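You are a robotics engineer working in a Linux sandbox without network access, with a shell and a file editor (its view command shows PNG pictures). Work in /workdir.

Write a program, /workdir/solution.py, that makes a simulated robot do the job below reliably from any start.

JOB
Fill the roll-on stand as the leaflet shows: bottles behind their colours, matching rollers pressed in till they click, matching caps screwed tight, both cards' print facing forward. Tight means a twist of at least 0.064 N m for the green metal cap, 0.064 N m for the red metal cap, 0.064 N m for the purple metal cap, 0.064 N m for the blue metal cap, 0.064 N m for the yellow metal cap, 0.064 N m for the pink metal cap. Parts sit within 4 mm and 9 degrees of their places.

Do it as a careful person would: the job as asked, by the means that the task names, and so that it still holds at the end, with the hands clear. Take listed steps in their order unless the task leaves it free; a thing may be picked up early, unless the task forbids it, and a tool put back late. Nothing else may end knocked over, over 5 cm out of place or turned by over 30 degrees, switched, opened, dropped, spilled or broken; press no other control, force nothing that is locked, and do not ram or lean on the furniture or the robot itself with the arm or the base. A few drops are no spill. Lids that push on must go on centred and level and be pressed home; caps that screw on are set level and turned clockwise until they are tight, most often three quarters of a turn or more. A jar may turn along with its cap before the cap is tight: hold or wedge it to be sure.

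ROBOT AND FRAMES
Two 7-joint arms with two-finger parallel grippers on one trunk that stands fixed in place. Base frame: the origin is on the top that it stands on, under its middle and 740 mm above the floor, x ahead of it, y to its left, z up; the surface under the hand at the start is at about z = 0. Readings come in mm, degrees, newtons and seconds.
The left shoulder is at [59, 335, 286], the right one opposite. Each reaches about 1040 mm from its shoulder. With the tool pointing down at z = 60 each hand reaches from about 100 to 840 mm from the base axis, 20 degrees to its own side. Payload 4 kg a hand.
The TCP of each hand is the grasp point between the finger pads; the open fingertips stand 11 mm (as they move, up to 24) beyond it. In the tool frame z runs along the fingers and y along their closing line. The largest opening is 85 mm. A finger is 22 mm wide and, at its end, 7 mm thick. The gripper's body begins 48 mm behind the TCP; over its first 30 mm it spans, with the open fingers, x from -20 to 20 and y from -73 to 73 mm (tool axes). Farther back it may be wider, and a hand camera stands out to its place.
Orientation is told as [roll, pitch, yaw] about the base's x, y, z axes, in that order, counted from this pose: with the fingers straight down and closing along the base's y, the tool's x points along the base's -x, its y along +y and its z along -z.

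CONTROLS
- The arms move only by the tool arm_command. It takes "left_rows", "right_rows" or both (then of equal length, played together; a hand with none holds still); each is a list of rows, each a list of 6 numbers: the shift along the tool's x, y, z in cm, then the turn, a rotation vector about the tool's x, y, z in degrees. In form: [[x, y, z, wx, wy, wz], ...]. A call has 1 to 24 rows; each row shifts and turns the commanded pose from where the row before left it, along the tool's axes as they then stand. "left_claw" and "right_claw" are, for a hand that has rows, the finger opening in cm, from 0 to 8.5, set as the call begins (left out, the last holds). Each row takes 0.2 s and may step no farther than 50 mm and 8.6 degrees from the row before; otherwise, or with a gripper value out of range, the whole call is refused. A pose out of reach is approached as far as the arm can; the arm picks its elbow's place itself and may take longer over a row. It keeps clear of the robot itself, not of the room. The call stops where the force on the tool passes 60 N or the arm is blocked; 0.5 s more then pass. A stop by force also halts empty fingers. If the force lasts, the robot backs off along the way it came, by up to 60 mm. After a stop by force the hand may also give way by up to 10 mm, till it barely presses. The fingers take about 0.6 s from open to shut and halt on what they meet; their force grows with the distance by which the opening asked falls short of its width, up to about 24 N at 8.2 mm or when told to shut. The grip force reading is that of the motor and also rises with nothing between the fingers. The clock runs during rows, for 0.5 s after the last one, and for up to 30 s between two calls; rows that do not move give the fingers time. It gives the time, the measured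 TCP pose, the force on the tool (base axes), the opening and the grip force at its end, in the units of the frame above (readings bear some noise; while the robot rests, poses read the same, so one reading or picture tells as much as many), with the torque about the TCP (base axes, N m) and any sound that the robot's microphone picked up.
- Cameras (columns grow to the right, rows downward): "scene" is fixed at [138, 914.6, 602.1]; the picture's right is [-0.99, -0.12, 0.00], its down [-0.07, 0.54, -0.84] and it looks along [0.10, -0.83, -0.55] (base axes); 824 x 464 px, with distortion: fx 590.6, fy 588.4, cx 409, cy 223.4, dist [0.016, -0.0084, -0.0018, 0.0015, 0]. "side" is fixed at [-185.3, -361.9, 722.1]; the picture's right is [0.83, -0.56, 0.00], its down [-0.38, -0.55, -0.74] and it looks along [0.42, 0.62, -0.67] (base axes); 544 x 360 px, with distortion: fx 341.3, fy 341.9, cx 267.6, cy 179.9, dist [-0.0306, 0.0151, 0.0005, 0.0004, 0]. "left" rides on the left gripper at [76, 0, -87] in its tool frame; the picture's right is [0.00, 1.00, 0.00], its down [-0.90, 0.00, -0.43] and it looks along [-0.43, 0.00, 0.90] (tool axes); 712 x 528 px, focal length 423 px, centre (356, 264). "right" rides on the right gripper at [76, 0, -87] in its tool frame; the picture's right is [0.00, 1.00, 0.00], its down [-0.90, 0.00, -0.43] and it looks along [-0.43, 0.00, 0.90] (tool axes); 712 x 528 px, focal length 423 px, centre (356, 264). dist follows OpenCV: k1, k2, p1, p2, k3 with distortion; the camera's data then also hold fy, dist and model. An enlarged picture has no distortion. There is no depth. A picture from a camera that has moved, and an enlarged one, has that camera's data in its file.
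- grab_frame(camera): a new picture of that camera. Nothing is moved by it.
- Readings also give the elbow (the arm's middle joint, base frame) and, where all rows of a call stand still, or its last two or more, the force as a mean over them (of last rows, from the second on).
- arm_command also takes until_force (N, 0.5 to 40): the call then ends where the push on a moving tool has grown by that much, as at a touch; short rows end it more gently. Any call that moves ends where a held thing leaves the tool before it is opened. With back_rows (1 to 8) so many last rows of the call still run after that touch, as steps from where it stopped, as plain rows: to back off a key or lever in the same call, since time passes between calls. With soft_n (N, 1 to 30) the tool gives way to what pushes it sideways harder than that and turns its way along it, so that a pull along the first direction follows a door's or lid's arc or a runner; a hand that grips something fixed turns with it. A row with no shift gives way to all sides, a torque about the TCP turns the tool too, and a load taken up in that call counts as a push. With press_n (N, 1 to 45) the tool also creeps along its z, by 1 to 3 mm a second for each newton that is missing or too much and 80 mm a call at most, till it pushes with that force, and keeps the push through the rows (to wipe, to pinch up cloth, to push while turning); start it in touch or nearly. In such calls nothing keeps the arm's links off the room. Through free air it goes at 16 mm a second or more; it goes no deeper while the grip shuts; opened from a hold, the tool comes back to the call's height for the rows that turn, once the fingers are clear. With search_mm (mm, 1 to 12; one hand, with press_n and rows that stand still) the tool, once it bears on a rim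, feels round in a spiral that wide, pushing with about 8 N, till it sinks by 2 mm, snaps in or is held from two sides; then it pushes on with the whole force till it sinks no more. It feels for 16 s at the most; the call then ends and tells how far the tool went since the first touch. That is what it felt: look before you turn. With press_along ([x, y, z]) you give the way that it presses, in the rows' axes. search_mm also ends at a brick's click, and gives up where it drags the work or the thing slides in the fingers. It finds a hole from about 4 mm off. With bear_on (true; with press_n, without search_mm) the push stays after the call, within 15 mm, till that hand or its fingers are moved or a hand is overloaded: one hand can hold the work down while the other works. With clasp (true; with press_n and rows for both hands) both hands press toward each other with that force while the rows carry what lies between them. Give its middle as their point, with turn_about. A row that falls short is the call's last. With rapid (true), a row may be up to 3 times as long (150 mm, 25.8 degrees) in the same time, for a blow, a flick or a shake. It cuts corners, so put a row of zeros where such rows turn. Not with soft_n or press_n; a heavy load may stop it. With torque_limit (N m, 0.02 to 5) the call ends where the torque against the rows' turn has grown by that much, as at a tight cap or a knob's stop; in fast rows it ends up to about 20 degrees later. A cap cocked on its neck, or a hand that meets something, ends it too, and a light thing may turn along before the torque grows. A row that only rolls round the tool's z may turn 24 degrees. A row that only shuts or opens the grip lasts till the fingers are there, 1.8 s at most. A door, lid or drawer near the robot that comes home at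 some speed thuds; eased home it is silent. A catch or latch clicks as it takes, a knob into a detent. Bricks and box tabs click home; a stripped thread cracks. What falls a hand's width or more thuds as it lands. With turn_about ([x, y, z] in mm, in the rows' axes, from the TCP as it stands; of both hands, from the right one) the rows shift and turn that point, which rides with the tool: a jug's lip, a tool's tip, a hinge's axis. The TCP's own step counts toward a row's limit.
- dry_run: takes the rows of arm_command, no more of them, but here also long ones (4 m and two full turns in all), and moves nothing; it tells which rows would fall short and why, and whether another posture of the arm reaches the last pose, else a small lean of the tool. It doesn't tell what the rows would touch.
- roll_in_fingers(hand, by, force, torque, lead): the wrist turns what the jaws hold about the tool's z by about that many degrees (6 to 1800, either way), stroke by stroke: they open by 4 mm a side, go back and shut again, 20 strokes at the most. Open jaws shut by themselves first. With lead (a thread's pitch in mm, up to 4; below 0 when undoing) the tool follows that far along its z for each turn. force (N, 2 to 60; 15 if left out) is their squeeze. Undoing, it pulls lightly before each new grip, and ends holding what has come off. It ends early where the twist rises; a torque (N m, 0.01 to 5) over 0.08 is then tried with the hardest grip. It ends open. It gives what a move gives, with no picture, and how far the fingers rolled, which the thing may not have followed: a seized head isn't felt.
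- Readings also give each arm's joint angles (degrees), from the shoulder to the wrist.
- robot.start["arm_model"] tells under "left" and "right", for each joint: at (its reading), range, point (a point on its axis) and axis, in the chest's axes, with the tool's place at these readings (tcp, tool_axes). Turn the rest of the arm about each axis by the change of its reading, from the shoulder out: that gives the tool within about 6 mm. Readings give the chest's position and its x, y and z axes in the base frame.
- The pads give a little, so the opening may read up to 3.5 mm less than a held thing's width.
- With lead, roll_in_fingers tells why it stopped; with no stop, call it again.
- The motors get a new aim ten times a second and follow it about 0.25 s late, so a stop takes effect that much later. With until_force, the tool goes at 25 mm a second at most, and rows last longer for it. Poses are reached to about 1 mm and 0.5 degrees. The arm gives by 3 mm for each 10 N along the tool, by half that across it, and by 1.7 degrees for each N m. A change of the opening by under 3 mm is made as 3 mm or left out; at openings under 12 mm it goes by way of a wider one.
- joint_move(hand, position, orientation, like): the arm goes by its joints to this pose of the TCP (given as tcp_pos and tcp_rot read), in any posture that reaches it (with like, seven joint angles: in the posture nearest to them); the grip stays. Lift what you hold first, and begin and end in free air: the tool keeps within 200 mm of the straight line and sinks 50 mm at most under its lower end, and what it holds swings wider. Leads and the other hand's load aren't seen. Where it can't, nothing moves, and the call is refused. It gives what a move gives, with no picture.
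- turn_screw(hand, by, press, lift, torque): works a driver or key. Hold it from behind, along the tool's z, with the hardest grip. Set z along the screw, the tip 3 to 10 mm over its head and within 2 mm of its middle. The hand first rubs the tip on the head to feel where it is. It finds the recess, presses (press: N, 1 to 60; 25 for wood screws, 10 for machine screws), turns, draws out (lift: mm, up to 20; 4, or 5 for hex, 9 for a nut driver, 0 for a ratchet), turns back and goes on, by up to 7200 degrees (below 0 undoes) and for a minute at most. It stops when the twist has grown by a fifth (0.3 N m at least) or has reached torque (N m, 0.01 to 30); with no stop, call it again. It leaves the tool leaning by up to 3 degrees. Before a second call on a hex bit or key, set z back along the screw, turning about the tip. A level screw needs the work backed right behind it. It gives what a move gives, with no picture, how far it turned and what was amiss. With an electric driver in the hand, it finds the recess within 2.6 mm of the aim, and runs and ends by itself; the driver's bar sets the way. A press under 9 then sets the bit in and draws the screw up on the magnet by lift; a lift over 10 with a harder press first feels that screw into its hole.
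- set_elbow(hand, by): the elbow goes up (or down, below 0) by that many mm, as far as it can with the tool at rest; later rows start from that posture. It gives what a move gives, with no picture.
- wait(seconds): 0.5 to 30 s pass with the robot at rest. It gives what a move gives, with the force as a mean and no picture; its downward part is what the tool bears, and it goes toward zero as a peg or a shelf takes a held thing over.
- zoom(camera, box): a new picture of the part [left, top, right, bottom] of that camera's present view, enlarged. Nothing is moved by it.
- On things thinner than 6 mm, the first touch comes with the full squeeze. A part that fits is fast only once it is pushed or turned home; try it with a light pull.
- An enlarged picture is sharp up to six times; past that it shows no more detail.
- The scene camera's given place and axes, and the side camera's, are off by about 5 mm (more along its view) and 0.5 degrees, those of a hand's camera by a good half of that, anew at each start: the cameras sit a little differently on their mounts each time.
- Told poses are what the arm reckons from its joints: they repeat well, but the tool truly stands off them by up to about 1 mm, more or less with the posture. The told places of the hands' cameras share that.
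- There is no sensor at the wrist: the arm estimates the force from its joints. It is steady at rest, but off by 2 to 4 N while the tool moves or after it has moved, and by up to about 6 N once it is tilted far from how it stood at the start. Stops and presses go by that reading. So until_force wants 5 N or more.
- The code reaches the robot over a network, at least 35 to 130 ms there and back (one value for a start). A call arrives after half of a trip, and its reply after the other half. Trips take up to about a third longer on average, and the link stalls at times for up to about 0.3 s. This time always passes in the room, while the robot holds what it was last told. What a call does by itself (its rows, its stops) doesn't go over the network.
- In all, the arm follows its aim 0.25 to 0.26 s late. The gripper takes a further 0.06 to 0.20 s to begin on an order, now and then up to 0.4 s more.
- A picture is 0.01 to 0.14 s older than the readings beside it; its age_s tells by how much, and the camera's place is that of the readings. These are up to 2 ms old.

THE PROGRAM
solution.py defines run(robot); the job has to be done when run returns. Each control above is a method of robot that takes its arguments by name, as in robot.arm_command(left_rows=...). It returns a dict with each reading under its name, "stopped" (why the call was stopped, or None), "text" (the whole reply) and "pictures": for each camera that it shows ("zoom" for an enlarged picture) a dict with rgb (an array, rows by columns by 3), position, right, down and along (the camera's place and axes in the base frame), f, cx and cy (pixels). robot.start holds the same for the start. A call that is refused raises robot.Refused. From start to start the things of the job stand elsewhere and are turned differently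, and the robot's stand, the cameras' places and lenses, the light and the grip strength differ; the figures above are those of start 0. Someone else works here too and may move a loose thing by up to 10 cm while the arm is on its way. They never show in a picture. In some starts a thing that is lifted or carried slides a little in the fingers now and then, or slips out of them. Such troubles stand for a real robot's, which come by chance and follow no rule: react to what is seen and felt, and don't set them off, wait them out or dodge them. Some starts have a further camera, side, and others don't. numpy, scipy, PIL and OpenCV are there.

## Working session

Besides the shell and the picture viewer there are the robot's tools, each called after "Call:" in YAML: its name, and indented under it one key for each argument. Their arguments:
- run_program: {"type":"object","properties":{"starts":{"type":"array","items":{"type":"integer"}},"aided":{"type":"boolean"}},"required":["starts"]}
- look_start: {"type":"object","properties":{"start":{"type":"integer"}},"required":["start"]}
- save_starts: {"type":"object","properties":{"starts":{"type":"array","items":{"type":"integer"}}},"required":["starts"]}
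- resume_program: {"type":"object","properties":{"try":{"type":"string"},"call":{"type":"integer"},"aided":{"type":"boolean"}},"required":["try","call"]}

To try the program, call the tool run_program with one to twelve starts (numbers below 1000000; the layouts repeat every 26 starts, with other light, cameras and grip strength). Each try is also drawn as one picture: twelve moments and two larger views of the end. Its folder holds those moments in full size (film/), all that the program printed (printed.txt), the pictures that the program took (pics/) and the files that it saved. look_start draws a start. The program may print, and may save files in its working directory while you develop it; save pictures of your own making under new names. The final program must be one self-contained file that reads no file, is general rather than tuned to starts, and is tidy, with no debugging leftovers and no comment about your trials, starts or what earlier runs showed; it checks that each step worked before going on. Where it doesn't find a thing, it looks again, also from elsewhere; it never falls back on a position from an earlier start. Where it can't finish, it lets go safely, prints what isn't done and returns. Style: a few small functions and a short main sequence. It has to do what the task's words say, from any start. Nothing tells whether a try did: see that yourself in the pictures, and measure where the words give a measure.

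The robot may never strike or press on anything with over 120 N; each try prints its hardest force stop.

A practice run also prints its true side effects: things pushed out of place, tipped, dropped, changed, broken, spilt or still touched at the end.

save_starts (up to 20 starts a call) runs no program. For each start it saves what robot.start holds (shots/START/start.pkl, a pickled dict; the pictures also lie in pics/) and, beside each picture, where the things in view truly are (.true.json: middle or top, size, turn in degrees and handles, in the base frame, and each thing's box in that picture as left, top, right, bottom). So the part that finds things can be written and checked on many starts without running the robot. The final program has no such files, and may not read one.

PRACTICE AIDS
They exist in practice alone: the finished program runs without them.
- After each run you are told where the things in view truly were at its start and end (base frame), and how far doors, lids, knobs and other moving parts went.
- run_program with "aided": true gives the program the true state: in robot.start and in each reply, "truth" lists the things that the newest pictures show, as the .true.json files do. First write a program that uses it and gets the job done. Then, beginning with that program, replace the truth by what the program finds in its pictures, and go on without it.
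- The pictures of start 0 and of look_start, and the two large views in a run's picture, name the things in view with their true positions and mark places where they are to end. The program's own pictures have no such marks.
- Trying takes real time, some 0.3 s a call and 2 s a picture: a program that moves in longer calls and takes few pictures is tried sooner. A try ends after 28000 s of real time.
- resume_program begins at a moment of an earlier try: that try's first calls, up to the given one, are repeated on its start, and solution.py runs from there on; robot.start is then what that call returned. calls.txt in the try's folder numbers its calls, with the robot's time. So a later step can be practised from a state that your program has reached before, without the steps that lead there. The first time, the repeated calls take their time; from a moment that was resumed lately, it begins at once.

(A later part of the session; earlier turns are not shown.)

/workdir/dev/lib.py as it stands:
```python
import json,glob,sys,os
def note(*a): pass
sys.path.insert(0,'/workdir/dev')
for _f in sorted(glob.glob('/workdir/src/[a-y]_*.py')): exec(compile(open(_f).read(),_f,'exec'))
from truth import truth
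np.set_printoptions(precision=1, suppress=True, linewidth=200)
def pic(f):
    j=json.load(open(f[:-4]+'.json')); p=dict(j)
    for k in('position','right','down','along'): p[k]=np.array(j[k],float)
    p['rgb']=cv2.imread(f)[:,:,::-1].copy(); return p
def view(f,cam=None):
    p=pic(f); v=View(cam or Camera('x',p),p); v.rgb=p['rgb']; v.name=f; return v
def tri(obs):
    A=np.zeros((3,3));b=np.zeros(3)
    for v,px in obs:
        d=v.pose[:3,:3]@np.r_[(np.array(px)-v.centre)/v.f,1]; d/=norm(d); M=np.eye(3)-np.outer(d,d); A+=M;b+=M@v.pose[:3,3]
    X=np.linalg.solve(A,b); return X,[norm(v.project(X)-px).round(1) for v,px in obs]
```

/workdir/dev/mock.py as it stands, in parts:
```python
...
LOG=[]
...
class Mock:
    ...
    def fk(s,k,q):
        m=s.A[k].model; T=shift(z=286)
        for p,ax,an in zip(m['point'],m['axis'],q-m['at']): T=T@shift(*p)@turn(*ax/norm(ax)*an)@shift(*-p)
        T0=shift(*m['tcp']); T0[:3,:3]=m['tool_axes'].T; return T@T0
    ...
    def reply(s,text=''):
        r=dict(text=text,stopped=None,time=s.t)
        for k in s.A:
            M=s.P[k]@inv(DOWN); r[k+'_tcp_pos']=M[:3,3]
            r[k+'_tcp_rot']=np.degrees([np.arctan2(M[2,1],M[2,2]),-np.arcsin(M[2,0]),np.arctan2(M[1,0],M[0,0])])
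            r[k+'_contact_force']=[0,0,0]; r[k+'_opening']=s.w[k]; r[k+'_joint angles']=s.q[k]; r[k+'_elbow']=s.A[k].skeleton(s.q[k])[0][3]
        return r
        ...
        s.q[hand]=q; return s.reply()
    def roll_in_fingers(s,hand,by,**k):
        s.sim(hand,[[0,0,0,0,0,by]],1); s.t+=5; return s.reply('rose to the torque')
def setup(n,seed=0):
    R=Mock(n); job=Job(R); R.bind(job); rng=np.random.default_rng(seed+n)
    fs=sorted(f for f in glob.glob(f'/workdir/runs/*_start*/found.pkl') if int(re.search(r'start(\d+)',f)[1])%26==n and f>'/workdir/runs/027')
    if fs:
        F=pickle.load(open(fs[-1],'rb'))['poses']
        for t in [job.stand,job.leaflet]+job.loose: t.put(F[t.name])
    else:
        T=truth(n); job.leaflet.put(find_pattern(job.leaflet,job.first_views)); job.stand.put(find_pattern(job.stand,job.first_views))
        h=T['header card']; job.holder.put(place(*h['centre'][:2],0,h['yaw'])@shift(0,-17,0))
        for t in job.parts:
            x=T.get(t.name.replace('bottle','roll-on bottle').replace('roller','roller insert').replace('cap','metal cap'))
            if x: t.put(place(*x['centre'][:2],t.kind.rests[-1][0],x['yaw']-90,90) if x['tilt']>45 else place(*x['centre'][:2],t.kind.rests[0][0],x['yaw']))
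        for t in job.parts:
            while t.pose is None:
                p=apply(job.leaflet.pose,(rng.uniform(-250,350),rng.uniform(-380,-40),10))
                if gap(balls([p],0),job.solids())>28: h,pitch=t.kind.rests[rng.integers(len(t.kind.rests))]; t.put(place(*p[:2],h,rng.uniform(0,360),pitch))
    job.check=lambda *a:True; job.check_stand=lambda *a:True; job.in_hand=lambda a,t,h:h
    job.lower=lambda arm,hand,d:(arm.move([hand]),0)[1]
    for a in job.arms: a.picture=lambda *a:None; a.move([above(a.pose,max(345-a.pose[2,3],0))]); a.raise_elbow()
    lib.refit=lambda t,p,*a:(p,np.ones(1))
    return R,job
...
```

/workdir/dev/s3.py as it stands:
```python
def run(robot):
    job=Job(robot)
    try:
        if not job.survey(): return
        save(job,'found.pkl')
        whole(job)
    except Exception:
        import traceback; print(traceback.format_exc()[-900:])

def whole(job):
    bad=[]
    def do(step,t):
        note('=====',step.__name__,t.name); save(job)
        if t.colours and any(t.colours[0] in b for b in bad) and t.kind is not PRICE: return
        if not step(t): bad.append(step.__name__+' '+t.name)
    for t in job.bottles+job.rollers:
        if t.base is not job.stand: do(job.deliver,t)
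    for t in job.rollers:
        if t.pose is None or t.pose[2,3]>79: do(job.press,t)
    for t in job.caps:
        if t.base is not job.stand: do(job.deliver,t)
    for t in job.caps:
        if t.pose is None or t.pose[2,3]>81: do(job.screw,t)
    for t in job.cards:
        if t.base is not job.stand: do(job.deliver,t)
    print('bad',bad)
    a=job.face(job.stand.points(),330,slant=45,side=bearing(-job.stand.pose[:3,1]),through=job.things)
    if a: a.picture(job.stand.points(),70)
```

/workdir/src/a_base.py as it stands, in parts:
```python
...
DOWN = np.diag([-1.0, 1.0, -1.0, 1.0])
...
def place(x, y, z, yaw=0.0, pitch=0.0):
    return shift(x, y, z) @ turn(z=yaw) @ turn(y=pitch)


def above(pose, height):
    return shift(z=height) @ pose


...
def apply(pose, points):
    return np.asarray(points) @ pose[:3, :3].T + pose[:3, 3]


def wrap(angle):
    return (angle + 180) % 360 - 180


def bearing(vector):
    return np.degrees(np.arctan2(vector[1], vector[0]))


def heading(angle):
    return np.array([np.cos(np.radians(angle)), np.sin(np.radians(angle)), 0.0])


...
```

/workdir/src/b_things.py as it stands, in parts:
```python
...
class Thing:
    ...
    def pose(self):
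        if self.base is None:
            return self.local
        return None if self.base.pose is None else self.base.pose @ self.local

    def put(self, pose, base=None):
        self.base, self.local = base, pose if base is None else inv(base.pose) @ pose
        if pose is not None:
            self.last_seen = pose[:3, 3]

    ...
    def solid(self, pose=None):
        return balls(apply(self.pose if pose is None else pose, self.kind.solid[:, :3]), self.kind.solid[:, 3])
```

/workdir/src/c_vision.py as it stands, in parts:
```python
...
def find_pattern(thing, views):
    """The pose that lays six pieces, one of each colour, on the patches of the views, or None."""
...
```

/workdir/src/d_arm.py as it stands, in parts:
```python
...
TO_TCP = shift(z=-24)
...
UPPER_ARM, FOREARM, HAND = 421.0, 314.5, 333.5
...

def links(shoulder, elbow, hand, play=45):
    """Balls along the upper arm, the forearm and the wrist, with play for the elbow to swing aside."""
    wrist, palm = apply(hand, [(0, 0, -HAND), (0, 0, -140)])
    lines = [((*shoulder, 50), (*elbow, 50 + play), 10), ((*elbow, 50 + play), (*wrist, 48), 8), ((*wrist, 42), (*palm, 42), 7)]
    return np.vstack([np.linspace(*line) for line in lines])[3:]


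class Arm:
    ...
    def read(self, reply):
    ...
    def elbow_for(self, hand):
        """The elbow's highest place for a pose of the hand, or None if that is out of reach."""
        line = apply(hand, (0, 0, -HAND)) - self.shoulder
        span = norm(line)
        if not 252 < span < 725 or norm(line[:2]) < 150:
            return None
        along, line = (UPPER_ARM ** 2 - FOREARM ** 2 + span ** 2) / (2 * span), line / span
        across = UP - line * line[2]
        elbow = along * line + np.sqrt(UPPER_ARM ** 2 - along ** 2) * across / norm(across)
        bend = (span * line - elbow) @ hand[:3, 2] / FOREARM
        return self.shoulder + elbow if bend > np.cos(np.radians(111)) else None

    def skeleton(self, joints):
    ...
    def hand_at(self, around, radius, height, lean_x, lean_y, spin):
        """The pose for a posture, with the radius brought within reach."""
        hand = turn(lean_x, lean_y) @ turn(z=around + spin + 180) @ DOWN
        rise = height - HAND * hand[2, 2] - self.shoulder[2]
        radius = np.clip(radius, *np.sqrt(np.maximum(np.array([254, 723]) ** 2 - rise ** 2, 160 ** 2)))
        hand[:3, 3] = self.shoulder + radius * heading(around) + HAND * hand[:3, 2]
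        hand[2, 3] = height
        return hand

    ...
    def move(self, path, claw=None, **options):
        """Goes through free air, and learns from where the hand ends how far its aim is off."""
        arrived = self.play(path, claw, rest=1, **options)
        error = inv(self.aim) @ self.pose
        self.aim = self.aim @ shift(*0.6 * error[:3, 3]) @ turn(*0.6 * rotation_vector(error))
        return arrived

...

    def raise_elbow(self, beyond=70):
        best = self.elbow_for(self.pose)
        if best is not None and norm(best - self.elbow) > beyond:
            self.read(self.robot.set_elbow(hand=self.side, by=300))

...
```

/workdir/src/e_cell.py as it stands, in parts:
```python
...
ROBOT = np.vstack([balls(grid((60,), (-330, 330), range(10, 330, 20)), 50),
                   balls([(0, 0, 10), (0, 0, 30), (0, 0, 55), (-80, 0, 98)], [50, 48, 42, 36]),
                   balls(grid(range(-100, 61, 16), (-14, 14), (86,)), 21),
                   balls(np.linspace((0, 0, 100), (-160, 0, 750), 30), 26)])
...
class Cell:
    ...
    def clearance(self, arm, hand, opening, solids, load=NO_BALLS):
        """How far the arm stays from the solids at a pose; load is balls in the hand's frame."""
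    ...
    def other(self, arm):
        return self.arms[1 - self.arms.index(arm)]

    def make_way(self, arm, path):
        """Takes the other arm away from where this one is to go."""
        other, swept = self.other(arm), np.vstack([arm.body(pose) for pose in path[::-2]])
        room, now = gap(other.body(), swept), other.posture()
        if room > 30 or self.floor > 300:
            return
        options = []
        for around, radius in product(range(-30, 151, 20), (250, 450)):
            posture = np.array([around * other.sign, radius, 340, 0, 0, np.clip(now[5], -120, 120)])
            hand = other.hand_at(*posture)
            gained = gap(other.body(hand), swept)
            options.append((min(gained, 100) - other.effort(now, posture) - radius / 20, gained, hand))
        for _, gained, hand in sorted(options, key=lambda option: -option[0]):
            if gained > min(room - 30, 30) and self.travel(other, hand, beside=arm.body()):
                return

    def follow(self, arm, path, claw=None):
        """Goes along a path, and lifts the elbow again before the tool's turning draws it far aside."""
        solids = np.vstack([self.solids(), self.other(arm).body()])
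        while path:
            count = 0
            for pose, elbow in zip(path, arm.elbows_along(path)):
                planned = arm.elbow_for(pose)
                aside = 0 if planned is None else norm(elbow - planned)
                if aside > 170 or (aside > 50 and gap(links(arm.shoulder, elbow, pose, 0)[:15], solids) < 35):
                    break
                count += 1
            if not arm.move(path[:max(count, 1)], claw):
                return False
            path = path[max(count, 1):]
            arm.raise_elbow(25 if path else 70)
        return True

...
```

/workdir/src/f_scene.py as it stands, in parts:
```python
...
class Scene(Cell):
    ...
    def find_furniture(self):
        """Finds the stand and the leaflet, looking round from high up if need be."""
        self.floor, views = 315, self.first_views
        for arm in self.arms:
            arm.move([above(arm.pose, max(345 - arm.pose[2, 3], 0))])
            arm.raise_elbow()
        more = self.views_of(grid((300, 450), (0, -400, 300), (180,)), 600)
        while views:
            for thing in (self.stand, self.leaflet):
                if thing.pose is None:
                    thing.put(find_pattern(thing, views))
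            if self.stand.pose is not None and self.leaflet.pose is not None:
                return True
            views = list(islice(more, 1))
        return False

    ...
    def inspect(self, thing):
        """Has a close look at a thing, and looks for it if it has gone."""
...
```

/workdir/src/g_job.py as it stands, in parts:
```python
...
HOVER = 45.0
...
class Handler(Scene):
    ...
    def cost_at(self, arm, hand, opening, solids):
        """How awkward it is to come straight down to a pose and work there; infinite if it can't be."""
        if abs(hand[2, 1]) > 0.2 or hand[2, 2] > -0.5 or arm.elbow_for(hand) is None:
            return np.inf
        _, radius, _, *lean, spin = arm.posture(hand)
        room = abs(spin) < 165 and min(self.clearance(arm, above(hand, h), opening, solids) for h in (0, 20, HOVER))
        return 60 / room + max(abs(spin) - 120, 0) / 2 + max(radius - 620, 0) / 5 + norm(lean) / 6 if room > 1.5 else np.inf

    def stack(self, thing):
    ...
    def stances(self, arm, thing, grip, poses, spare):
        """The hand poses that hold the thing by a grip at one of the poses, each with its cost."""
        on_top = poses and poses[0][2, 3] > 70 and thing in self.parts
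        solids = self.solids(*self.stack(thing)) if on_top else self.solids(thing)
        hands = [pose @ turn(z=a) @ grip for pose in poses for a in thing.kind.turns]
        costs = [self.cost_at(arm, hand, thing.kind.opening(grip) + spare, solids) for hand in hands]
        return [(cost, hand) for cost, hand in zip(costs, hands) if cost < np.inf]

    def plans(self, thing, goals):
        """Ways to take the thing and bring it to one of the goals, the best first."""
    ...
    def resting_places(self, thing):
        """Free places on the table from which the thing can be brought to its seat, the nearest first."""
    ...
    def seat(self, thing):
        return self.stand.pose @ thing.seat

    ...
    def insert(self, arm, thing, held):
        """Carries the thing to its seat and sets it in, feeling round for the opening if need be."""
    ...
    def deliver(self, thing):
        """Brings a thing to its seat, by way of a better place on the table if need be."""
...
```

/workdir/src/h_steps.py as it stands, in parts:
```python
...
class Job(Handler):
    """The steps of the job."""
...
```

```bash
cd /workdir; sed -i 's/for line in lines\])\[3:\]/for line in lines])[4:]/' src/d_arm.py; sed -i 's/pose, 0)\[:15\]/pose, 0)[:14]/' src/e_cell.py; sed -i 's/L\[:15\]/L[:14]/' dev/mock.py; cd dev; (OMP_NUM_THREADS=1 python3 -m cProfile -o /tmp/p0 mock.py 0 2>&1 | tail -3) & (OMP_NUM_THREADS=1 python3 mock.py 6 2>&1 | tail -3); wait; python3 -c "
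import pstats; pstats.Stats('/tmp/p0').sort_stats('cumtime').print_stats(32)" | grep -E 'src|mock' | awk '{print $1,$2,$4,$6}' | sed 's#/workdir/src/##'
```

```text
    picture = self.robot.zoom(camera=self.side, box=np.rint([*low, *high]).astype(int).tolist())["pictures"]["zoom"]
              ^^^^^^^^^^^^^^^
AttributeError: 'Mock' object has no attribute 'zoom'
    picture = self.robot.zoom(camera=self.side, box=np.rint([*low, *high]).astype(int).tolist())["pictures"]["zoom"]
              ^^^^^^^^^^^^^^^
AttributeError: 'Mock' object has no attribute 'zoom'
1 0.000 24.659 mock.py:1(<module>)
9 0.000 23.805 g_job.py:177(deliver)
1746 0.238 11.602 g_job.py:22(stances)
13 0.001 10.383 g_job.py:56(approach)
11830 1.479 9.984 e_cell.py:24(clearance)
76/50 0.002 9.496 e_cell.py:90(travel)
50103 0.059 9.340 g_job.py:10(cost_at)
12544 0.030 8.561 g_job.py:15(<genexpr>)
13 0.008 6.593 g_job.py:30(plans)
204 0.067 6.276 mock.py:22(sim)
2779 0.172 6.183 mock.py:17(ik)
12 0.001 4.704 f_scene.py:148(inspect)
12 0.002 4.702 e_cell.py:124(face)
3 0.001 4.287 g_job.py:42(resting_places)
24432 1.653 4.033 e_cell.py:9(gap)
76 0.002 3.925 d_arm.py:130(can_follow)
76 0.001 3.810 mock.py:49(dry_run)
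39 0.004 3.758 e_cell.py:73(follow)
12 0.002 3.716 g_job.py:105(bring)
93 0.001 3.324 g_job.py:50(<genexpr>)
239542 0.878 3.196 a_base.py:27(turn)
11704 1.088 3.045 d_arm.py:59(skeleton)
50 0.003 2.897 e_cell.py:57(make_way)
124 0.002 2.637 d_arm.py:135(play)
128 0.001 2.560 mock.py:45(arm_command)
```

```bash
cd /workdir/dev; python3 - <<'E'
s=open('mock.py').read()
s=s.replace("    lib.refit=lambda","    job.look_for=lambda *a:False\n    lib.refit=lambda")
open('mock.py','w').write(s)
E
(OMP_NUM_THREADS=1 python3 mock.py 0 2>&1 | tail -3) & (OMP_NUM_THREADS=1 python3 mock.py 6 2>&1 | tail -3); wait; for n in 0 6; do grep -B3 LOST /tmp/mock$n.log | grep -v -e took -e '====' | cut -c1-130; grep 'no way' /tmp/mock$n.log | awk '{k=$3$4; if(c[k]++<2) print}' | cut -c1-130; grep -e CLOSE -e LIMIT /tmp/mock$n.log | head -4; done
```

```text
6 bad ['deliver red bottle', 'deliver yellow roller', 'deliver pink roller', 'press green roller', 'press purple roller', 'press blue roller'] t 626 worst -86 plans 25 noway 168 dry 567 limit 1 raises 29 cpu 190
0 bad ['deliver purple roller', 'deliver red cap', 'screw green cap', 'screw blue cap', 'screw yellow cap', 'screw pink cap', 'deliver price card'] t 762 worst -67 plans 29 noway 48 dry 305 limit 12 raises 42 cpu 238
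dry [  13.  149. -154.  124.   57.  135.   37.]
dry [  88.   24.  -66.  133.   35.   97. -179.]
dry [  56.  146. -168.  114.   46.  149.   35.]
LOST purple roller 12.4 [132.5 165.1  55.2]
no way yellow roller left 40 True [ -60.9  605.7    7.5    6.3   34.4 -129.5] [-75.4 407.8  77.6  49.9 -23.1 -39.5]
no way yellow roller left 44 True [ -57.8  634.3    9.     8.1   44.3 -132.5] [-65.  420.   76.7  44.3  -7.7 -34.8]
no way pink roller right 37 True [ 56.3 500.3   9.1   2.   45.  121.1] [ 90.2 384.5  76.7  15.5 -42.2 109.9]
no way pink roller right 37 True [ 60.8 479.2   7.6   1.6  35.  116.6] [ 90.4 308.6  77.6  31.7 -45.  124.8]
no way red cap left 12 True [-53.6 416.7   3.3   0.    0.   58.9] [-64.  508.3   3.5  -0.   -0.   64. ]
no way red cap left 33 True [-86.  457.8   7.5  -0.  -35.   86. ] [-47.7 534.6  83.5  51.6  18.9 -22.1]
no way header card left 13 True [  10.9  362.2  139.2    0.    -0.  -106.1] [-25.1 326.3 142.6   0.   -0.  -59.7]
no way header card left 13 True [ 10.9 362.2 139.2   0.   -0.   73.9] [-25.1 326.3 142.6   0.   -0.  120.3]
LIMIT left [  94.   43.  -50.  142.   53.   81. -204.]
LIMIT left [ 100.   46.  -50.  142.   51.   81. -206.]
LIMIT left [ 105.   50.  -51.  141.   48.   82. -207.]
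LIMIT left [ 108.   56.  -47.  141.   53.   79. -212.]
dry [175. -28. 168. 140. -41. -11.  37.]
dry [155. -24. 176. 129. -28.  38. 136.]
dry [138. -30. 180. 131. -26.  35. 156.]
LOST red bottle 20 [550.3 278.5  82.9]
no way green bottle left 10 True [-23.  266.   37.9   0.   -0.  -79.3] [-43.1 262.7  46.6   0.   -0.  -93.6]
no way red bottle left 18 True [ -6.  493.   37.9   0.   -0.   82. ] [-43.6 310.6  46.6   0.   -0.   -3. ]
no way purple bottle left 12 True [  2.  242.   37.9   0.   -0.  -33.5] [-44.  358.6  46.6   0.   -0.   -2.6]
no way purple bottle left 20 True [ -8.6 343.   37.9  10.5  17.1 -22.9] [-44.6 472.6  46.6  14.5  13.7  -2. ]
no way blue bottle left 11 True [ -19.1  364.1   37.8    0.    -0.  -106.8] [-53.5 264.1  46.6   0.   -0.  -83.1]
no way green roller right 34 True [ 79.9 305.    7.5  35.   -0.   10.1] [ 38.3 542.8  77.6  28.8  46.8 -70. ]
no way green roller right 35 True [ 78.2 262.1   9.   45.   -0.   11.8] [ 44.4 589.1  76.7  12.9  43.1 -61.1]
no way purple roller left 15 True [-57.6 440.9   2.8   0.    0.  -43.6] [-87.1 494.1   2.7   0.   -0.  -92.9]
no way purple roller left 17 True [-56.3 430.4   2.8   0.    0.  -45. ] [-86.2 487.2   2.7   0.    0.   -3.8]
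no way yellow roller left 38 True [  16.9  417.6    8.7  -38.7   22.9 -137.5] [-30.7 498.2  76.7   1.3  45.   29. ]
no way yellow roller left 39 True [  12.5  386.5    7.2  -30.1   17.8 -133.2] [-84.5 483.2  77.6  46.8 -28.8 -37.1]
no way pink roller left 33 True [  25.3  276.9    7.5  -35.     0.  -115.3] [-75.2 564.   77.6  52.7 -15.7 -31.5]
no way pink roller left 34 True [  32.9  298.2    9.   -45.     0.  -122.9] [-93.2 275.8  76.7  -1.3 -45.  -88.4]
no way header card left 9 True [-23.1 477.9 139.3   0.   -0.  -94.7] [-38.2 313.6 142.6   0.   -0.   -8.4]
no way price card left 21 True [-22.8 444.   47.3   0.   -0.  -95. ] [-59.3 317.9  50.6   0.   -0.   12.7]
CLOSE right 9 -11 [59. 50.  1. 59. -1. 71. -5.]
CLOSE right 6 -14 [60. 47.  1. 66. -1. 67. -8.]
CLOSE right -13 -33 [ 73.  39.   7.  81.  -5.  61. -38.]
CLOSE right -51 -71 [ 74.  43.   9.  71.  -7.  67. -44.]
```

```bash
cd /workdir/dev; cat > /tmp/d.py <<'E'
import sys; sys.path.insert(0,'/workdir/dev')
from mock import *
R,job=setup(6)
o=R.reply
def rep(text=''):
    print('   ',R.q['left'].round(),R.q['right'].round(),R.raises); return o(text)
R.reply=rep
for t in job.bottles[:2]: job.deliver(t)
print('\n'.join(l[:120] for l in LOG[:14]))
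E
python3 /tmp/d.py | uniq | head -60
```

```text
    [138. -10. 108. 132.  13.  46. 112.] [ 48.  21.   3.  69.  -1.  90. 134.] 1
    [ 80.  13. 146. 105.  -7.  86. 137.] [ 48.  21.   3.  69.  -1.  90. 134.] 1
    [117.   9. 174. 104.  -1.  85. 127.] [ 48.  21.   3.  69.  -1.  90. 134.] 2
    [117.   9. 174. 104.  -1.  85. 127.] [ 68.  50.   3.  65.  -3.  64. 103.] 2
    [117.   9. 174. 104.  -1.  85. 127.] [ 68.  53.   3.  67.  -3.  60. 103.] 2
    [117.   9. 174. 104.  -1.  85. 127.] [ 68.  54.   3.  68.  -3.  59. 103.] 2
    [117.   9. 174. 104.  -1.  85. 127.] [ 68.  50.   3.  65.  -3.  64. 103.] 2
    [117.   9. 174. 104.  -1.  85. 127.] [75. 40. 11. 88. -9. 53. 73.] 2
    [117.   9. 174. 104.  -1.  85. 127.] [ 74.  43.  10.  90. -10.  48.  73.] 2
    [117.   9. 174. 104.  -1.  85. 127.] [75. 39. 11. 88. -9. 54. 72.] 2
    [117.   9. 174. 104.  -1.  85. 127.] [ 56.  62.  13.  31. -11.  88.  80.] 2
    [117.   9. 174. 104.  -1.  85. 127.] [ 55. -10.  20. 104.   3.  85.  72.] 2
    [155. -45. 153.  89.  -0.  56. 108.] [ 55. -10.  20. 104.   3.  85.  72.] 2
    [167. -42. 174.  89. -17.  58. 122.] [ 55. -10.  20. 104.   3.  85.  72.] 3
    [167. -45. 174.  90. -18.  54. 124.] [ 55. -10.  20. 104.   3.  85.  72.] 3
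    [167. -46. 174.  90. -18.  53. 124.] [ 55. -10.  20. 104.   3.  85.  72.] 3
    [167. -42. 174.  89. -17.  58. 122.] [ 55. -10.  20. 104.   3.  85.  72.] 3
    [167. -38. 174.  86. -17.  65. 120.] [ 55. -10.  20. 104.   3.  85.  72.] 3
dry [187. -27. 139. 140.  44.  26.  51.]
no way green bottle left 10 True [-23.  266.   37.9   0.   -0.  -79.3] [-43.1 262.7  46.6   0.   -0.  -93.6]
plan green bottle right 12 20 [ 66.2 607.7  37.9   0.   -0.  101.5] [ 68.2 517.5  46.6   0.   -0.   65.1]
took green bottle [0. 0. 0.] [0. 0. 0.] 20
seated green bottle [0. 0. 0.] [10.]
dry [186. -33. 134. 131.  46.  33. -41.]
no way red bottle left 18 True [ -6.  493.   37.9   0.   -0.   82. ] [-43.6 310.6  46.6   0.   -0.   -3. ]
plan red bottle left 26 20 [   6.5  521.1   37.9  -19.4    4.8 -110.5] [ -23.8  336.5   46.6  -13.7   14.5 -112.8]
took red bottle [-0.  0. -0.] [0. 0. 0.] 20
dry [186. -32. 162. 127. -17.  32. 129.]
dry [271. -36. 222. 128.  -7.  27. -91.]
dry [162. -30. 175. 117. -26.  41. 125.]
dry [158. -28. 176. 121. -26.  41. 130.]
dry [152. -32. 175. 126. -29.  34. 139.]
```

```bash
cd /workdir; python3 - <<'E'
def sub(f,a,b):
    s=open(f).read(); assert a in s,(f,a); open(f,'w').write(s.replace(a,b,1))
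D='src/d_arm.py'
sub(D,'''def links(''','''def reach(rise):
    """The radii between which the wrist can stand at a height over the shoulder, the upper arm leaning out."""
    nearest, farthest, upright = np.sqrt(np.maximum([254 ** 2 - rise ** 2, 723 ** 2 - rise ** 2, FOREARM ** 2 - (rise - 418) ** 2], 0))
    return max(nearest, upright + 50, 160), farthest


def links(''')
sub(D,'''        span = norm(line)
        if not 252 < span < 725 or norm(line[:2]) < 150:''','''        span, (nearest, farthest) = norm(line), reach(line[2])
        if not nearest - 2 < norm(line[:2]) < farthest + 2:''')
sub(D,'''        rise = height - HAND * hand[2, 2] - self.shoulder[2]
        radius = np.clip(radius, *np.sqrt(np.maximum(np.array([254, 723]) ** 2 - rise ** 2, 160 ** 2)))
''','''        radius = np.clip(radius, *reach(height - HAND * hand[2, 2] - self.shoulder[2]))
''')
sub('src/e_cell.py','''        for around, radius in product(range(-30, 151, 20), (250, 450)):
            posture = np.array([around * other.sign, radius, 340, 0, 0, np.clip(now[5], -120, 120)])''','''        for around, (radius, height) in product(range(-30, 151, 20), ((290, 200), (370, 340), (470, 340))):
            posture = np.array([around * other.sign, radius, max(height, self.floor + 25), 0, 0, np.clip(now[5], -120, 120)])''')
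E
cd dev; (OMP_NUM_THREADS=1 python3 mock.py 0 2>&1 | tail -3) & (OMP_NUM_THREADS=1 python3 mock.py 6 2>&1 | tail -3); wait; cat > ml.sh <<'E'
for n in "$@"; do grep -B3 LOST /tmp/mock$n.log | grep -v -e took -e '====' | cut -c1-130; grep -B1 'no way' /tmp/mock$n.log | grep -v -e '^--' -e ==== -e took | awk '/^dry/{d=$0;next} {k=$3$4; if(c[k]++<1) print $0,d; d=""}' | tr -s ' '| cut -c1-170; grep -e CLOSE -e LIMIT /tmp/mock$n.log | head -3; done
E
bash ml.sh 0 6
```

```text
0 bad ['deliver purple roller', 'screw blue cap', 'screw yellow cap', 'screw pink cap', 'deliver price card'] t 719 worst 42 plans 27 noway 14 dry 55 limit 0 raises 20 cpu 106
6 bad ['deliver purple roller', 'deliver yellow roller', 'deliver pink roller', 'press green roller', 'press red roller', 'press blue roller', 'deliver header card', 'deliver price card'] t 392 worst -34 plans 19 noway 83 dry 2177 limit 1 raises 14 cpu 485
no way purple roller left 46 True [-140.6 259.7 10.2 -0. -55. 140.6] [-66.8 368.7 76.7 26.9 -22.4 -63. ] dry [ 116. 38. -28. 142. 46. 67. -182.]
no way red bottle left 22 True [ -6. 493. 37.9 0. -0. 82. ] [-43.6 310.6 46.6 0. -0. -3. ] dry [226. -25. 189. 130. -9. 25. 17.]
no way purple bottle left 12 True [ 2. 242. 37.9 0. -0. -123.5] [-44. 358.6 46.6 0. -0. -2.6] dry [216. -29. 175. 122. 5. 29. 1.]
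no way blue bottle left 10 True [ -19.1 364.1 37.8 0. -0. -106.8] [-53.5 264.1 46.6 0. -0. -83.1] dry [215. -23. 164. 139. 19. 20. 69.]
no way red roller left 13 True [-61.6 459.1 1.2 -0. 0. 8.2] [-88.9 470.5 1.2 -0. 0. 43.9] dry [264. -43. 178. 102. 3. 35. -43.]
no way purple roller left 14 True [-57.6 440.9 2.8 0. 0. -43.6] [-89.1 476.4 2.7 0. 0. -0.9] dry [261. -44. 172. 100. 10. 36. -4.]
no way blue roller left 54 True [-36.3 262.5 7.4 -27.2 -22. -14.7] [-80.6 481.9 77.6 52.7 -15.7 -26. ] dry [ 233. -60. 140. 101. -138. -96. 168.]
no way yellow roller left 37 True [ 12.5 386.5 7.2 -30.1 17.8 -133.2] [-35.7 558.1 77.6 15.7 52.7 19.1] dry [220. -58. 193. 82. -20. 96. -3.]
no way pink roller left 14 True [-50.6 382.1 4.8 -10.4 -10.8 6.6] [-80.7 506.9 2.7 -0. -0. -9.3] dry [256. -46. 178. 94. 3. 40. 10.]
no way header card left 7 True [-23.1 477.9 139.3 0. -0. -94.7] [-38.2 313.6 142.6 0. -0. -8.4] dry [212. -12. 177. 123. 1. 45. 12.]
CLOSE right 8 -12 [ 82.  38.  26.  88. -22.  41.  15.]
CLOSE right -15 -35 [ 83.  40.  27.  84. -23.  42.  12.]
CLOSE right -31 -51 [ 84.  43.  28.  80. -23.  44.   9.]
```

```bash
cd /workdir/dev; cat > /tmp/d.py <<'E'
import sys; sys.path.insert(0,'/workdir/dev')
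from mock import *
R,job=setup(6)
print(R.start['left_joint angles'],R.start['left_tcp_pos'],R.q['left'].round())
A=job.arms[1]; print(A.posture(), A.elbow, A.elbow_for(A.pose))
o=R.ik
def ik(k,q,G):
    q=o(k,q,G); print(k,q.round(),G[:3,3].round()); return q
R.dry_run=lambda **k:dict(text='')
R.ik=ik
job.inspect(job.bottles[0])
E
python3 /tmp/d.py | awk 'NR<3||NR%2' | head -30
```

```text
[118.7, -41.7, 75.7, 97.7, 40.3, 93.4, 135.5] [422.0, 342.5, 318.3] [119. -39.  74.  90.  38. 100. 138.]
[   2.2  361.2  345.    -0.2   -0.2 -182.2] [194.  552.4 617.3] None
right [ 50.  22.   2.  73.  -1.  85. 133.] [368.  25. 338.]
right [ 53.  25.   0.  79.  -0.  75. 132.] [352.  57. 277.]
right [ 56.  31.  -1.  82.   0.  67. 130.] [335.  92. 216.]
right [ 60.  37.  -1.  83.   1.  60. 129.] [316. 129. 155.]
```

```bash
cd /workdir/dev; cat > /tmp/d.py <<'E'
import sys; sys.path.insert(0,'/workdir/dev')
from mock import *
for n in list(range(26))+[26,47,52,100021]:
    R=Mock(n); job=Job(R); L=find_pattern(job.leaflet,job.first_views); out=[]
    for a in job.arms:
        q=np.array(a.joints); 
        if abs(q[2])>35 or q[1]<0 or abs(q[4])>40 or q[5]<0: out.append(f"{a.side} {q.round()} {a.posture().round()} wall {235-apply(inv(L),a.pose[:3,3])[1]:.0f} {235-apply(inv(L),a.elbow)[1]:.0f}")
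    if out: print(n,*out)
E
python3 /tmp/d.py | tr -s ' '; grep -m12 ' l n' ../runs/027_start6/log.txt | cut -c1-110
```

```text
4 left [ 12. 28. 37. 86. -17. 72. -153.] [ 12. 473. 224. 0. -0. 168.] wall 204 463
5 left [ 20. 21. 51. 98. -18. 69. -144.] [ 17. 411. 229. 0. -0. 163.] wall 542 583
6 left [119. -42. 76. 98. 40. 93. 136.] [ 2. 361. 294. -0. -0. -182.] wall 484 799
7 left [ 18. 17. 56. 91. -14. 80. -141.] [ 23. 401. 296. 0. -0. 157.] wall 258 505
8 left [ 15. 22. 49. 84. -16. 82. -145.] [ 18. 438. 298. -0. -0. 162.] wall 477 558
14 left [ 14. 29. 52. 79. -22. 83. -142.] [ 18. 475. 278. 0. -0. 162.] wall 144 411
15 left [ 4. 21. 38. 87. -13. 76. -145.] [ 22. 440. 267. 0. -0. 158.] wall 545 597
18 left [ 66. 17. 96. 100. -17. 82. -147.] [ 9. 333. 305. 0. -0. 171.] wall 377 639
19 left [ 19. 19. 48. 95. -15. 72. -148.] [ 16. 410. 251. -0. -0. 164.] wall 544 619
20 left [ 2. 19. 37. 82. -11. 83. -145.] [ 23. 437. 308. 0. -0. 157.] wall 546 608
22 left [ 27. 9. 50. 93. -7. 81. -156.] [ 15. 364. 318. 0. -0. 165.] wall 265 548
23 left [-49. 31. -83. 90. 31. 87. 145.] [ -3. 386. 301. 0. -0. -177.] wall 252 505
[2.5] arm_c l n3 p[421.8 342.2 369.1] r[-0. -0.  0.] F0.2 w85.3 J[119. -39.  73.  90.  38. 100. 138.]  
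[4.4] set_e l n0 p[422.3 342.1 368.8] r[-0. -0.  0.] F0.5 w85.3 J[115. -15. 103.  90.  14.  87. 168.] {'hand':
[17.7] arm_c l n9 p[376.   67.7 258.2] r[ 0.  0. 40.] F-0.1 w85.3 J[175. -25. 121.  97.  22.  71.  80.]  
[18.6] set_e l n0 p[376.   67.7 258.2] r[ 0.  0. 40.] F-0.2 w85.3 J[175. -25. 121.  97.  22.  71.  80.] {'hand
[22.0] arm_c l n9 p[306.  286.5 364.2] r[-0. -0. 70.] F-0.6 w85.3 J[129.  16. 140. 105. -10.  87. 123.]  
[23.2] set_e l n0 p[306.2 286.3 364.2] r[ 0. -0. 70.] F-0.4 w85.3 J[142.  13. 147. 105.  -7.  86. 117.] {'hand
[43.5] arm_c l n18 p[  94.3 -160.6  302.8] r[ 0. -0. 70.] F0.1 w85.3 J[124.  39.  74.  75. -37.  92.  55.]  
[46.2] set_e l n0 p[  94.5 -160.8  303.4] r[ 0.  0. 70.] F0.5 w85.3 J[94. 26. 14. 74. -6. 81. 29.] {'hand': 'l
[51.2] arm_c l n16 p[422.3 151.3 203.6] r[ -0. -22.   0.] F-0.6 w85.3 J[ 51.   9.  18. 123.  18.  31. 132.]  
[54.9] arm_c l n13 p[277.1 454.4 364. ] r[ 0.  0. 90.] F0.0 w85.3 J[ 25. -14.  42. 105.   9.  86. 106.]  
[56.3] set_e l n0 p[277.1 454.6 364. ] r[ 0.  0. 90.] F1.5 w85.3 J[  6. -11.  28. 104.   5.  85. 112.] {'hand'
[97.5] arm_c l n12 p[266.9  98.8 235.5] r[ 0.  0. 22.] F-1.0 w85.3 J[ 38.   6. -11. 115.   1.  60. 109.]  
```

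```bash
cd /workdir; python3 - <<'E'
def sub(f,a,b):
    s=open(f).read(); assert a in s,(f,a); open(f,'w').write(s.replace(a,b,1))
sub('src/d_arm.py','''    def raise_elbow(''','''    def straighten(self):
        """Lifts the hand and brings the arm into the plain posture, elbow up, that all paths count on."""
        self.move([above(self.pose, max(345 - self.pose[2, 3], 0))])
        around, radius, height, _, _, spin = self.posture()
        spin = np.clip(spin, -150, 150)
        tcp = self.hand_at(around, radius, height, 0, 0, spin) @ TO_TCP
        self.read(self.robot.joint_move(hand=self.side, position=tcp[:3, 3].tolist(), orientation=[0, 0, bearing(-tcp[:3, 0])],
                                        like=[-self.sign * around, 20, 0, 85, 0, 80, -self.sign * spin]))
        self.aim = self.pose
        self.raise_elbow(25)

    def raise_elbow(''')
sub('src/f_scene.py','''            arm.move([above(arm.pose, max(345 - arm.pose[2, 3], 0))])
            arm.raise_elbow()
''','''            arm.straighten()
''')
sub('dev/mock.py','a.move([above(a.pose,max(345-a.pose[2,3],0))]); a.raise_elbow()','a.straighten()')
sub('dev/mock.py','    def roll_in','''    def joint_move(s,hand,position,orientation,like):
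        G=place(*position,orientation[2])@DOWN; q=np.array(like)
        for _ in range(3): q=s.ik(hand,q,G)
        s.q[hand],s.P[hand]=q,G; return s.reply()
    def roll_in''')
E
cd dev; (OMP_NUM_THREADS=1 python3 mock.py 0 2>&1 | tail -3) & (OMP_NUM_THREADS=1 python3 mock.py 6 2>&1 | tail -3); wait; bash ml.sh 0 6;  grep -A3 'screw blue' /tmp/mock0.log | cut -c1-100; grep -h hold /tmp/mock[06].log | cut -c1-100
```

```text
0 bad ['deliver purple roller', 'screw blue cap', 'deliver price card'] t 789 worst 42 plans 27 noway 14 dry 15 limit 0 raises 25 cpu 112
6 bad ['deliver purple cap', 'deliver blue cap', 'deliver pink cap', 'screw green cap', 'screw red cap', 'screw yellow cap', 'deliver price card'] t 598 worst -62 plans 21 noway 56 dry 217 limit 1 raises 26 cpu 333
no way purple roller left 46 True [-140.6 259.7 10.2 -0. -55. 140.6] [-66.8 368.7 76.7 26.9 -22.4 -63. ] dry [ 140. 36. -1. 142. 39. 57. -179.]
no way green cap right 19 True [ 97.8 460.2 12.3 0. -0. -115.5] [ 68.2 517.5 80.6 0. -0. -69.9] dry [ 23. 28. -52. 130. 87. 3. -204.]
no way red cap right 13 True [ 76. 316.9 12.3 0. -0. -88.1] [ 63.2 499.3 80.6 0. -0. -64.9] dry [ 65. 38. 2. 92. 178. -50. -243.]
no way purple cap right 14 True [ 78. 533.4 12.1 0. -0. -78.2] [ 57.9 485.1 80.6 0. -0. -59.5] dry [ 65. 37. 11. 96. 171. -49. -232.]
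no way blue cap left 27 False [-86.9 499.1 5. 19.9 2. 2.6] [-75.5 484.5 5. 0. 20. 75.5] dry [ 69. 21. -24. 74. 188. -87. -261.]
no way yellow cap right 14 True [ 70.4 352.4 12.2 0. -0. -117.7] [ 65.3 454.4 80.6 0. -0. -66.9] dry [ 64. 34. -1. 102. 181. -45. -248.]
no way pink cap right 16 True [ 94.5 422. 12.2 0. -0. -18.6] [ 59.5 438.8 80.6 0. -0. 28.9] dry [ 58. 32. -2. 105. 181. -43. -152.]
LIMIT right [  22.   39.  -23.  136.   64.  -39. -180.]
CLOSE left -2 -22 [ 71.  26.  10. 124.  33.  54.  34.]
CLOSE left -18 -38 [ 74.  29.   9. 122.  33.  58.  31.]
===== screw blue cap
===== screw yellow cap
hold right 13 [  30.5  382.4   41.3   51.8    4.7 -115.4] [66.2 60.  40.7] [-0. -0.  5.] 0
screw yellow cap left 9
hold right 8 [ 50.9 331.8  38.9  34.9   3.1  44.3] [ 64.  -54.   38.3] [0. 0. 5.] 0
hold right 15 [ 27.9 513.4  41.3  42.5  29.9 -82.7] [67.1 56.6 40.7] [ 0. -0.  5.] 0
hold right 13 [  30.5  382.4   41.3   51.8    4.7 -115.4] [66.2 60.  40.7] [-0. -0.  5.] 0
hold left 14 [ 40.9 281.4  41.3 -51.8  -4.7  54.2] [-66.2   2.   40.7] [0. 0. 5.] 0
```

```bash
cd /workdir; python3 - <<'E'
def sub(f,a,b):
    s=open(f).read(); assert a in s,(f,a); open(f,'w').write(s.replace(a,b,1))
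D='src/d_arm.py'
sub(D,'''        bend = (span * line - elbow) @ hand[:3, 2] / FOREARM
        return self.shoulder + elbow if bend > np.cos(np.radians(111)) else None
''','''        forearm, side = (span * line - elbow) / FOREARM, heading(bearing(line) + 90)
        ahead, aside, inward = np.array([forearm, side, np.cross(side, forearm)]) @ hand[:3, 2]
        return self.shoulder + elbow if ahead > -0.36 and inward > max(0.25 - aside ** 2, -0.25) else None

    def twist(self, hand):
        """The last joint's angle at a pose: the tool's spin, and what a sideways lean adds to that."""
        hinge = np.cross(apply(hand, (0, 0, -HAND)) - self.elbow_for(hand), hand[:3, 2]) @ hand[:3, :3]
        spin = self.posture(hand)[5]
        return spin + wrap(bearing(hinge) + 90 - spin)
''')
sub('src/g_job.py','''        _, radius, _, *lean, spin = arm.posture(hand)
        room = abs(spin) < 165 and min(self.clearance(arm, above(hand, h), opening, solids) for h in (0, 20, HOVER))
        return 60 / room + max(abs(spin) - 120, 0) / 2 +''','''        _, radius, _, *lean, spin = arm.posture(hand)
        spin = max(abs(spin), abs(arm.twist(hand)))
        room = spin < 163 and min(self.clearance(arm, above(hand, h), opening, solids) for h in (0, 20, HOVER))
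        return 60 / room + max(spin - 120, 0) / 2 +''')
E
cd dev; cat > /tmp/d.py <<'E'
import sys; sys.path.insert(0,'/workdir/dev')
from mock import *
R,job=setup(0)
for a in job.arms:
  for q in ([20,30,0,100,0,50,30],[20,30,0,100,70,50,30],[20,30,0,100,-70,50,-100]):
    h=R.fk(a.side,np.array(q,float))@inv(TO_TCP); print(a.side,q,a.posture(h).round(), a.elbow_for(h) is not None and round(a.twist(h)))
for t in job.bottles: t.put(job.seat(t),job.stand)
def why(arm,hand,op,left):
    best=[]
    for t in job.things+[None]:
        if t in left: continue
        best.append((round(job.clearance(arm,hand,op,ROBOT if t is None else t.solid())),t.name if t else 'robot'))
    return sorted(best)[:2]
t=job.rollers[2]
for arm in job.arms:
    print(arm.side,[len(job.stances(arm,t,g,[t.pose],14)) for g in t.kind.grips],[len(job.stances(arm,t,g,[job.seat(t)],9)) for g in t.kind.grips])
rp=job.resting_places(t); print(len(rp),[p[:2,3].round().tolist() for p in rp[::6]])
print([(round(c),a.side,a.posture(p).round().tolist()) for c,a,p,_ in job.plans(t,rp)[:12:3]])
for x in job.rollers+job.caps+job.cards[:1]: x.put(job.seat(x),job.stand)
t=job.cards[1]
for arm in job.arms:
    for g in t.kind.grips[::5]: print(arm.side,why(arm,t.pose@g,16,[t]),why(arm,job.seat(t)@g,11,[t]))
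E
python3 /tmp/d.py; grep -A30 'deliver purple roller' /tmp/mock0.log | grep -v ^dry | cut -c1-120 | sed -n '2p;13,16p'
```

```text
right [20, 30, 0, 100, 0, 50, 30] [ 20. 451. 115.  -0.  -0.  30.] 30
right [20, 30, 0, 100, 70, 50, 30] [ 20. 451. 243. -37. -36.  78.] 30
right [20, 30, 0, 100, -70, 50, -100] [  20.  451.  244.   52.   -4. -149.] -100
left [20, 30, 0, 100, 0, 50, 30] [-20. 451. 115.   0.   0. -30.] -30
left [20, 30, 0, 100, 70, 50, 30] [-20. 451. 243.  37. -36. -78.] -30
left [20, 30, 0, 100, -70, 50, -100] [-20. 451. 244. -52.  -4. 149.] 100
right [0, 0, 0, 0, 1, 1, 0, 1, 1, 3, 3, 3, 2] [14, 10, 7, 0, 0, 0, 0, 0, 0, 0, 0, 0, 0]
left [0, 0, 0, 0, 0, 1, 0, 0, 0, 0, 0, 0, 0] [18, 18, 14, 0, 0, 0, 0, 0, 0, 0, 0, 0, 0]
30 [[166.0, 197.0], [134.0, 235.0], [136.0, 270.0], [176.0, 337.0], [21.0, 138.0]]
[(11, 'right', [78.0, 528.0, 3.0, 0.0, -0.0, 118.0]), (16, 'right', [85.0, 498.0, 5.0, 4.0, -14.0, 111.0]), (21, 'right', [78.0, 534.0, 1.0, 0.0, -0.0, 29.0]), (25, 'right', [70.0, 437.0, 5.0, 19.0, 6.0, 36.0])]
right [(-999, 'blue bottle'), (-999, 'blue cap')] [(-6, 'yellow cap'), (4, 'yellow roller')]
right [(-999, 'blue bottle'), (-999, 'blue cap')] [(-6, 'yellow cap'), (4, 'yellow roller')]
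left [(15, 'card holder'), (46, 'robot')] [(-6, 'yellow cap'), (4, 'yellow roller')]
left [(15, 'card holder'), (40, 'header card')] [(-6, 'yellow cap'), (4, 'yellow roller')]
plan purple roller right 8 20 [ 78.2 528.4   2.9   0.   -0.  -61.5] [ 82.  492.6   2.7   0.    0.    8. ]
no way purple roller left 51 True [-140.6  259.7   10.2   -0.   -55.   140.6] [-15.  469.8  76.7 -12.1  32.9  35.2]
plan purple roller right 8 20 [ 82.  492.6   2.7   0.    0.    8. ] [ 82.  492.6   2.7   0.    0.    8. ]
took purple roller [ 0. -0. -0.] [0. 0. 0.] 20
no way purple roller left 46 True [-140.6  259.7   10.2   -0.   -55.   140.6] [-66.8 368.7  76.7  26.9 -22.4 -63. ]
```

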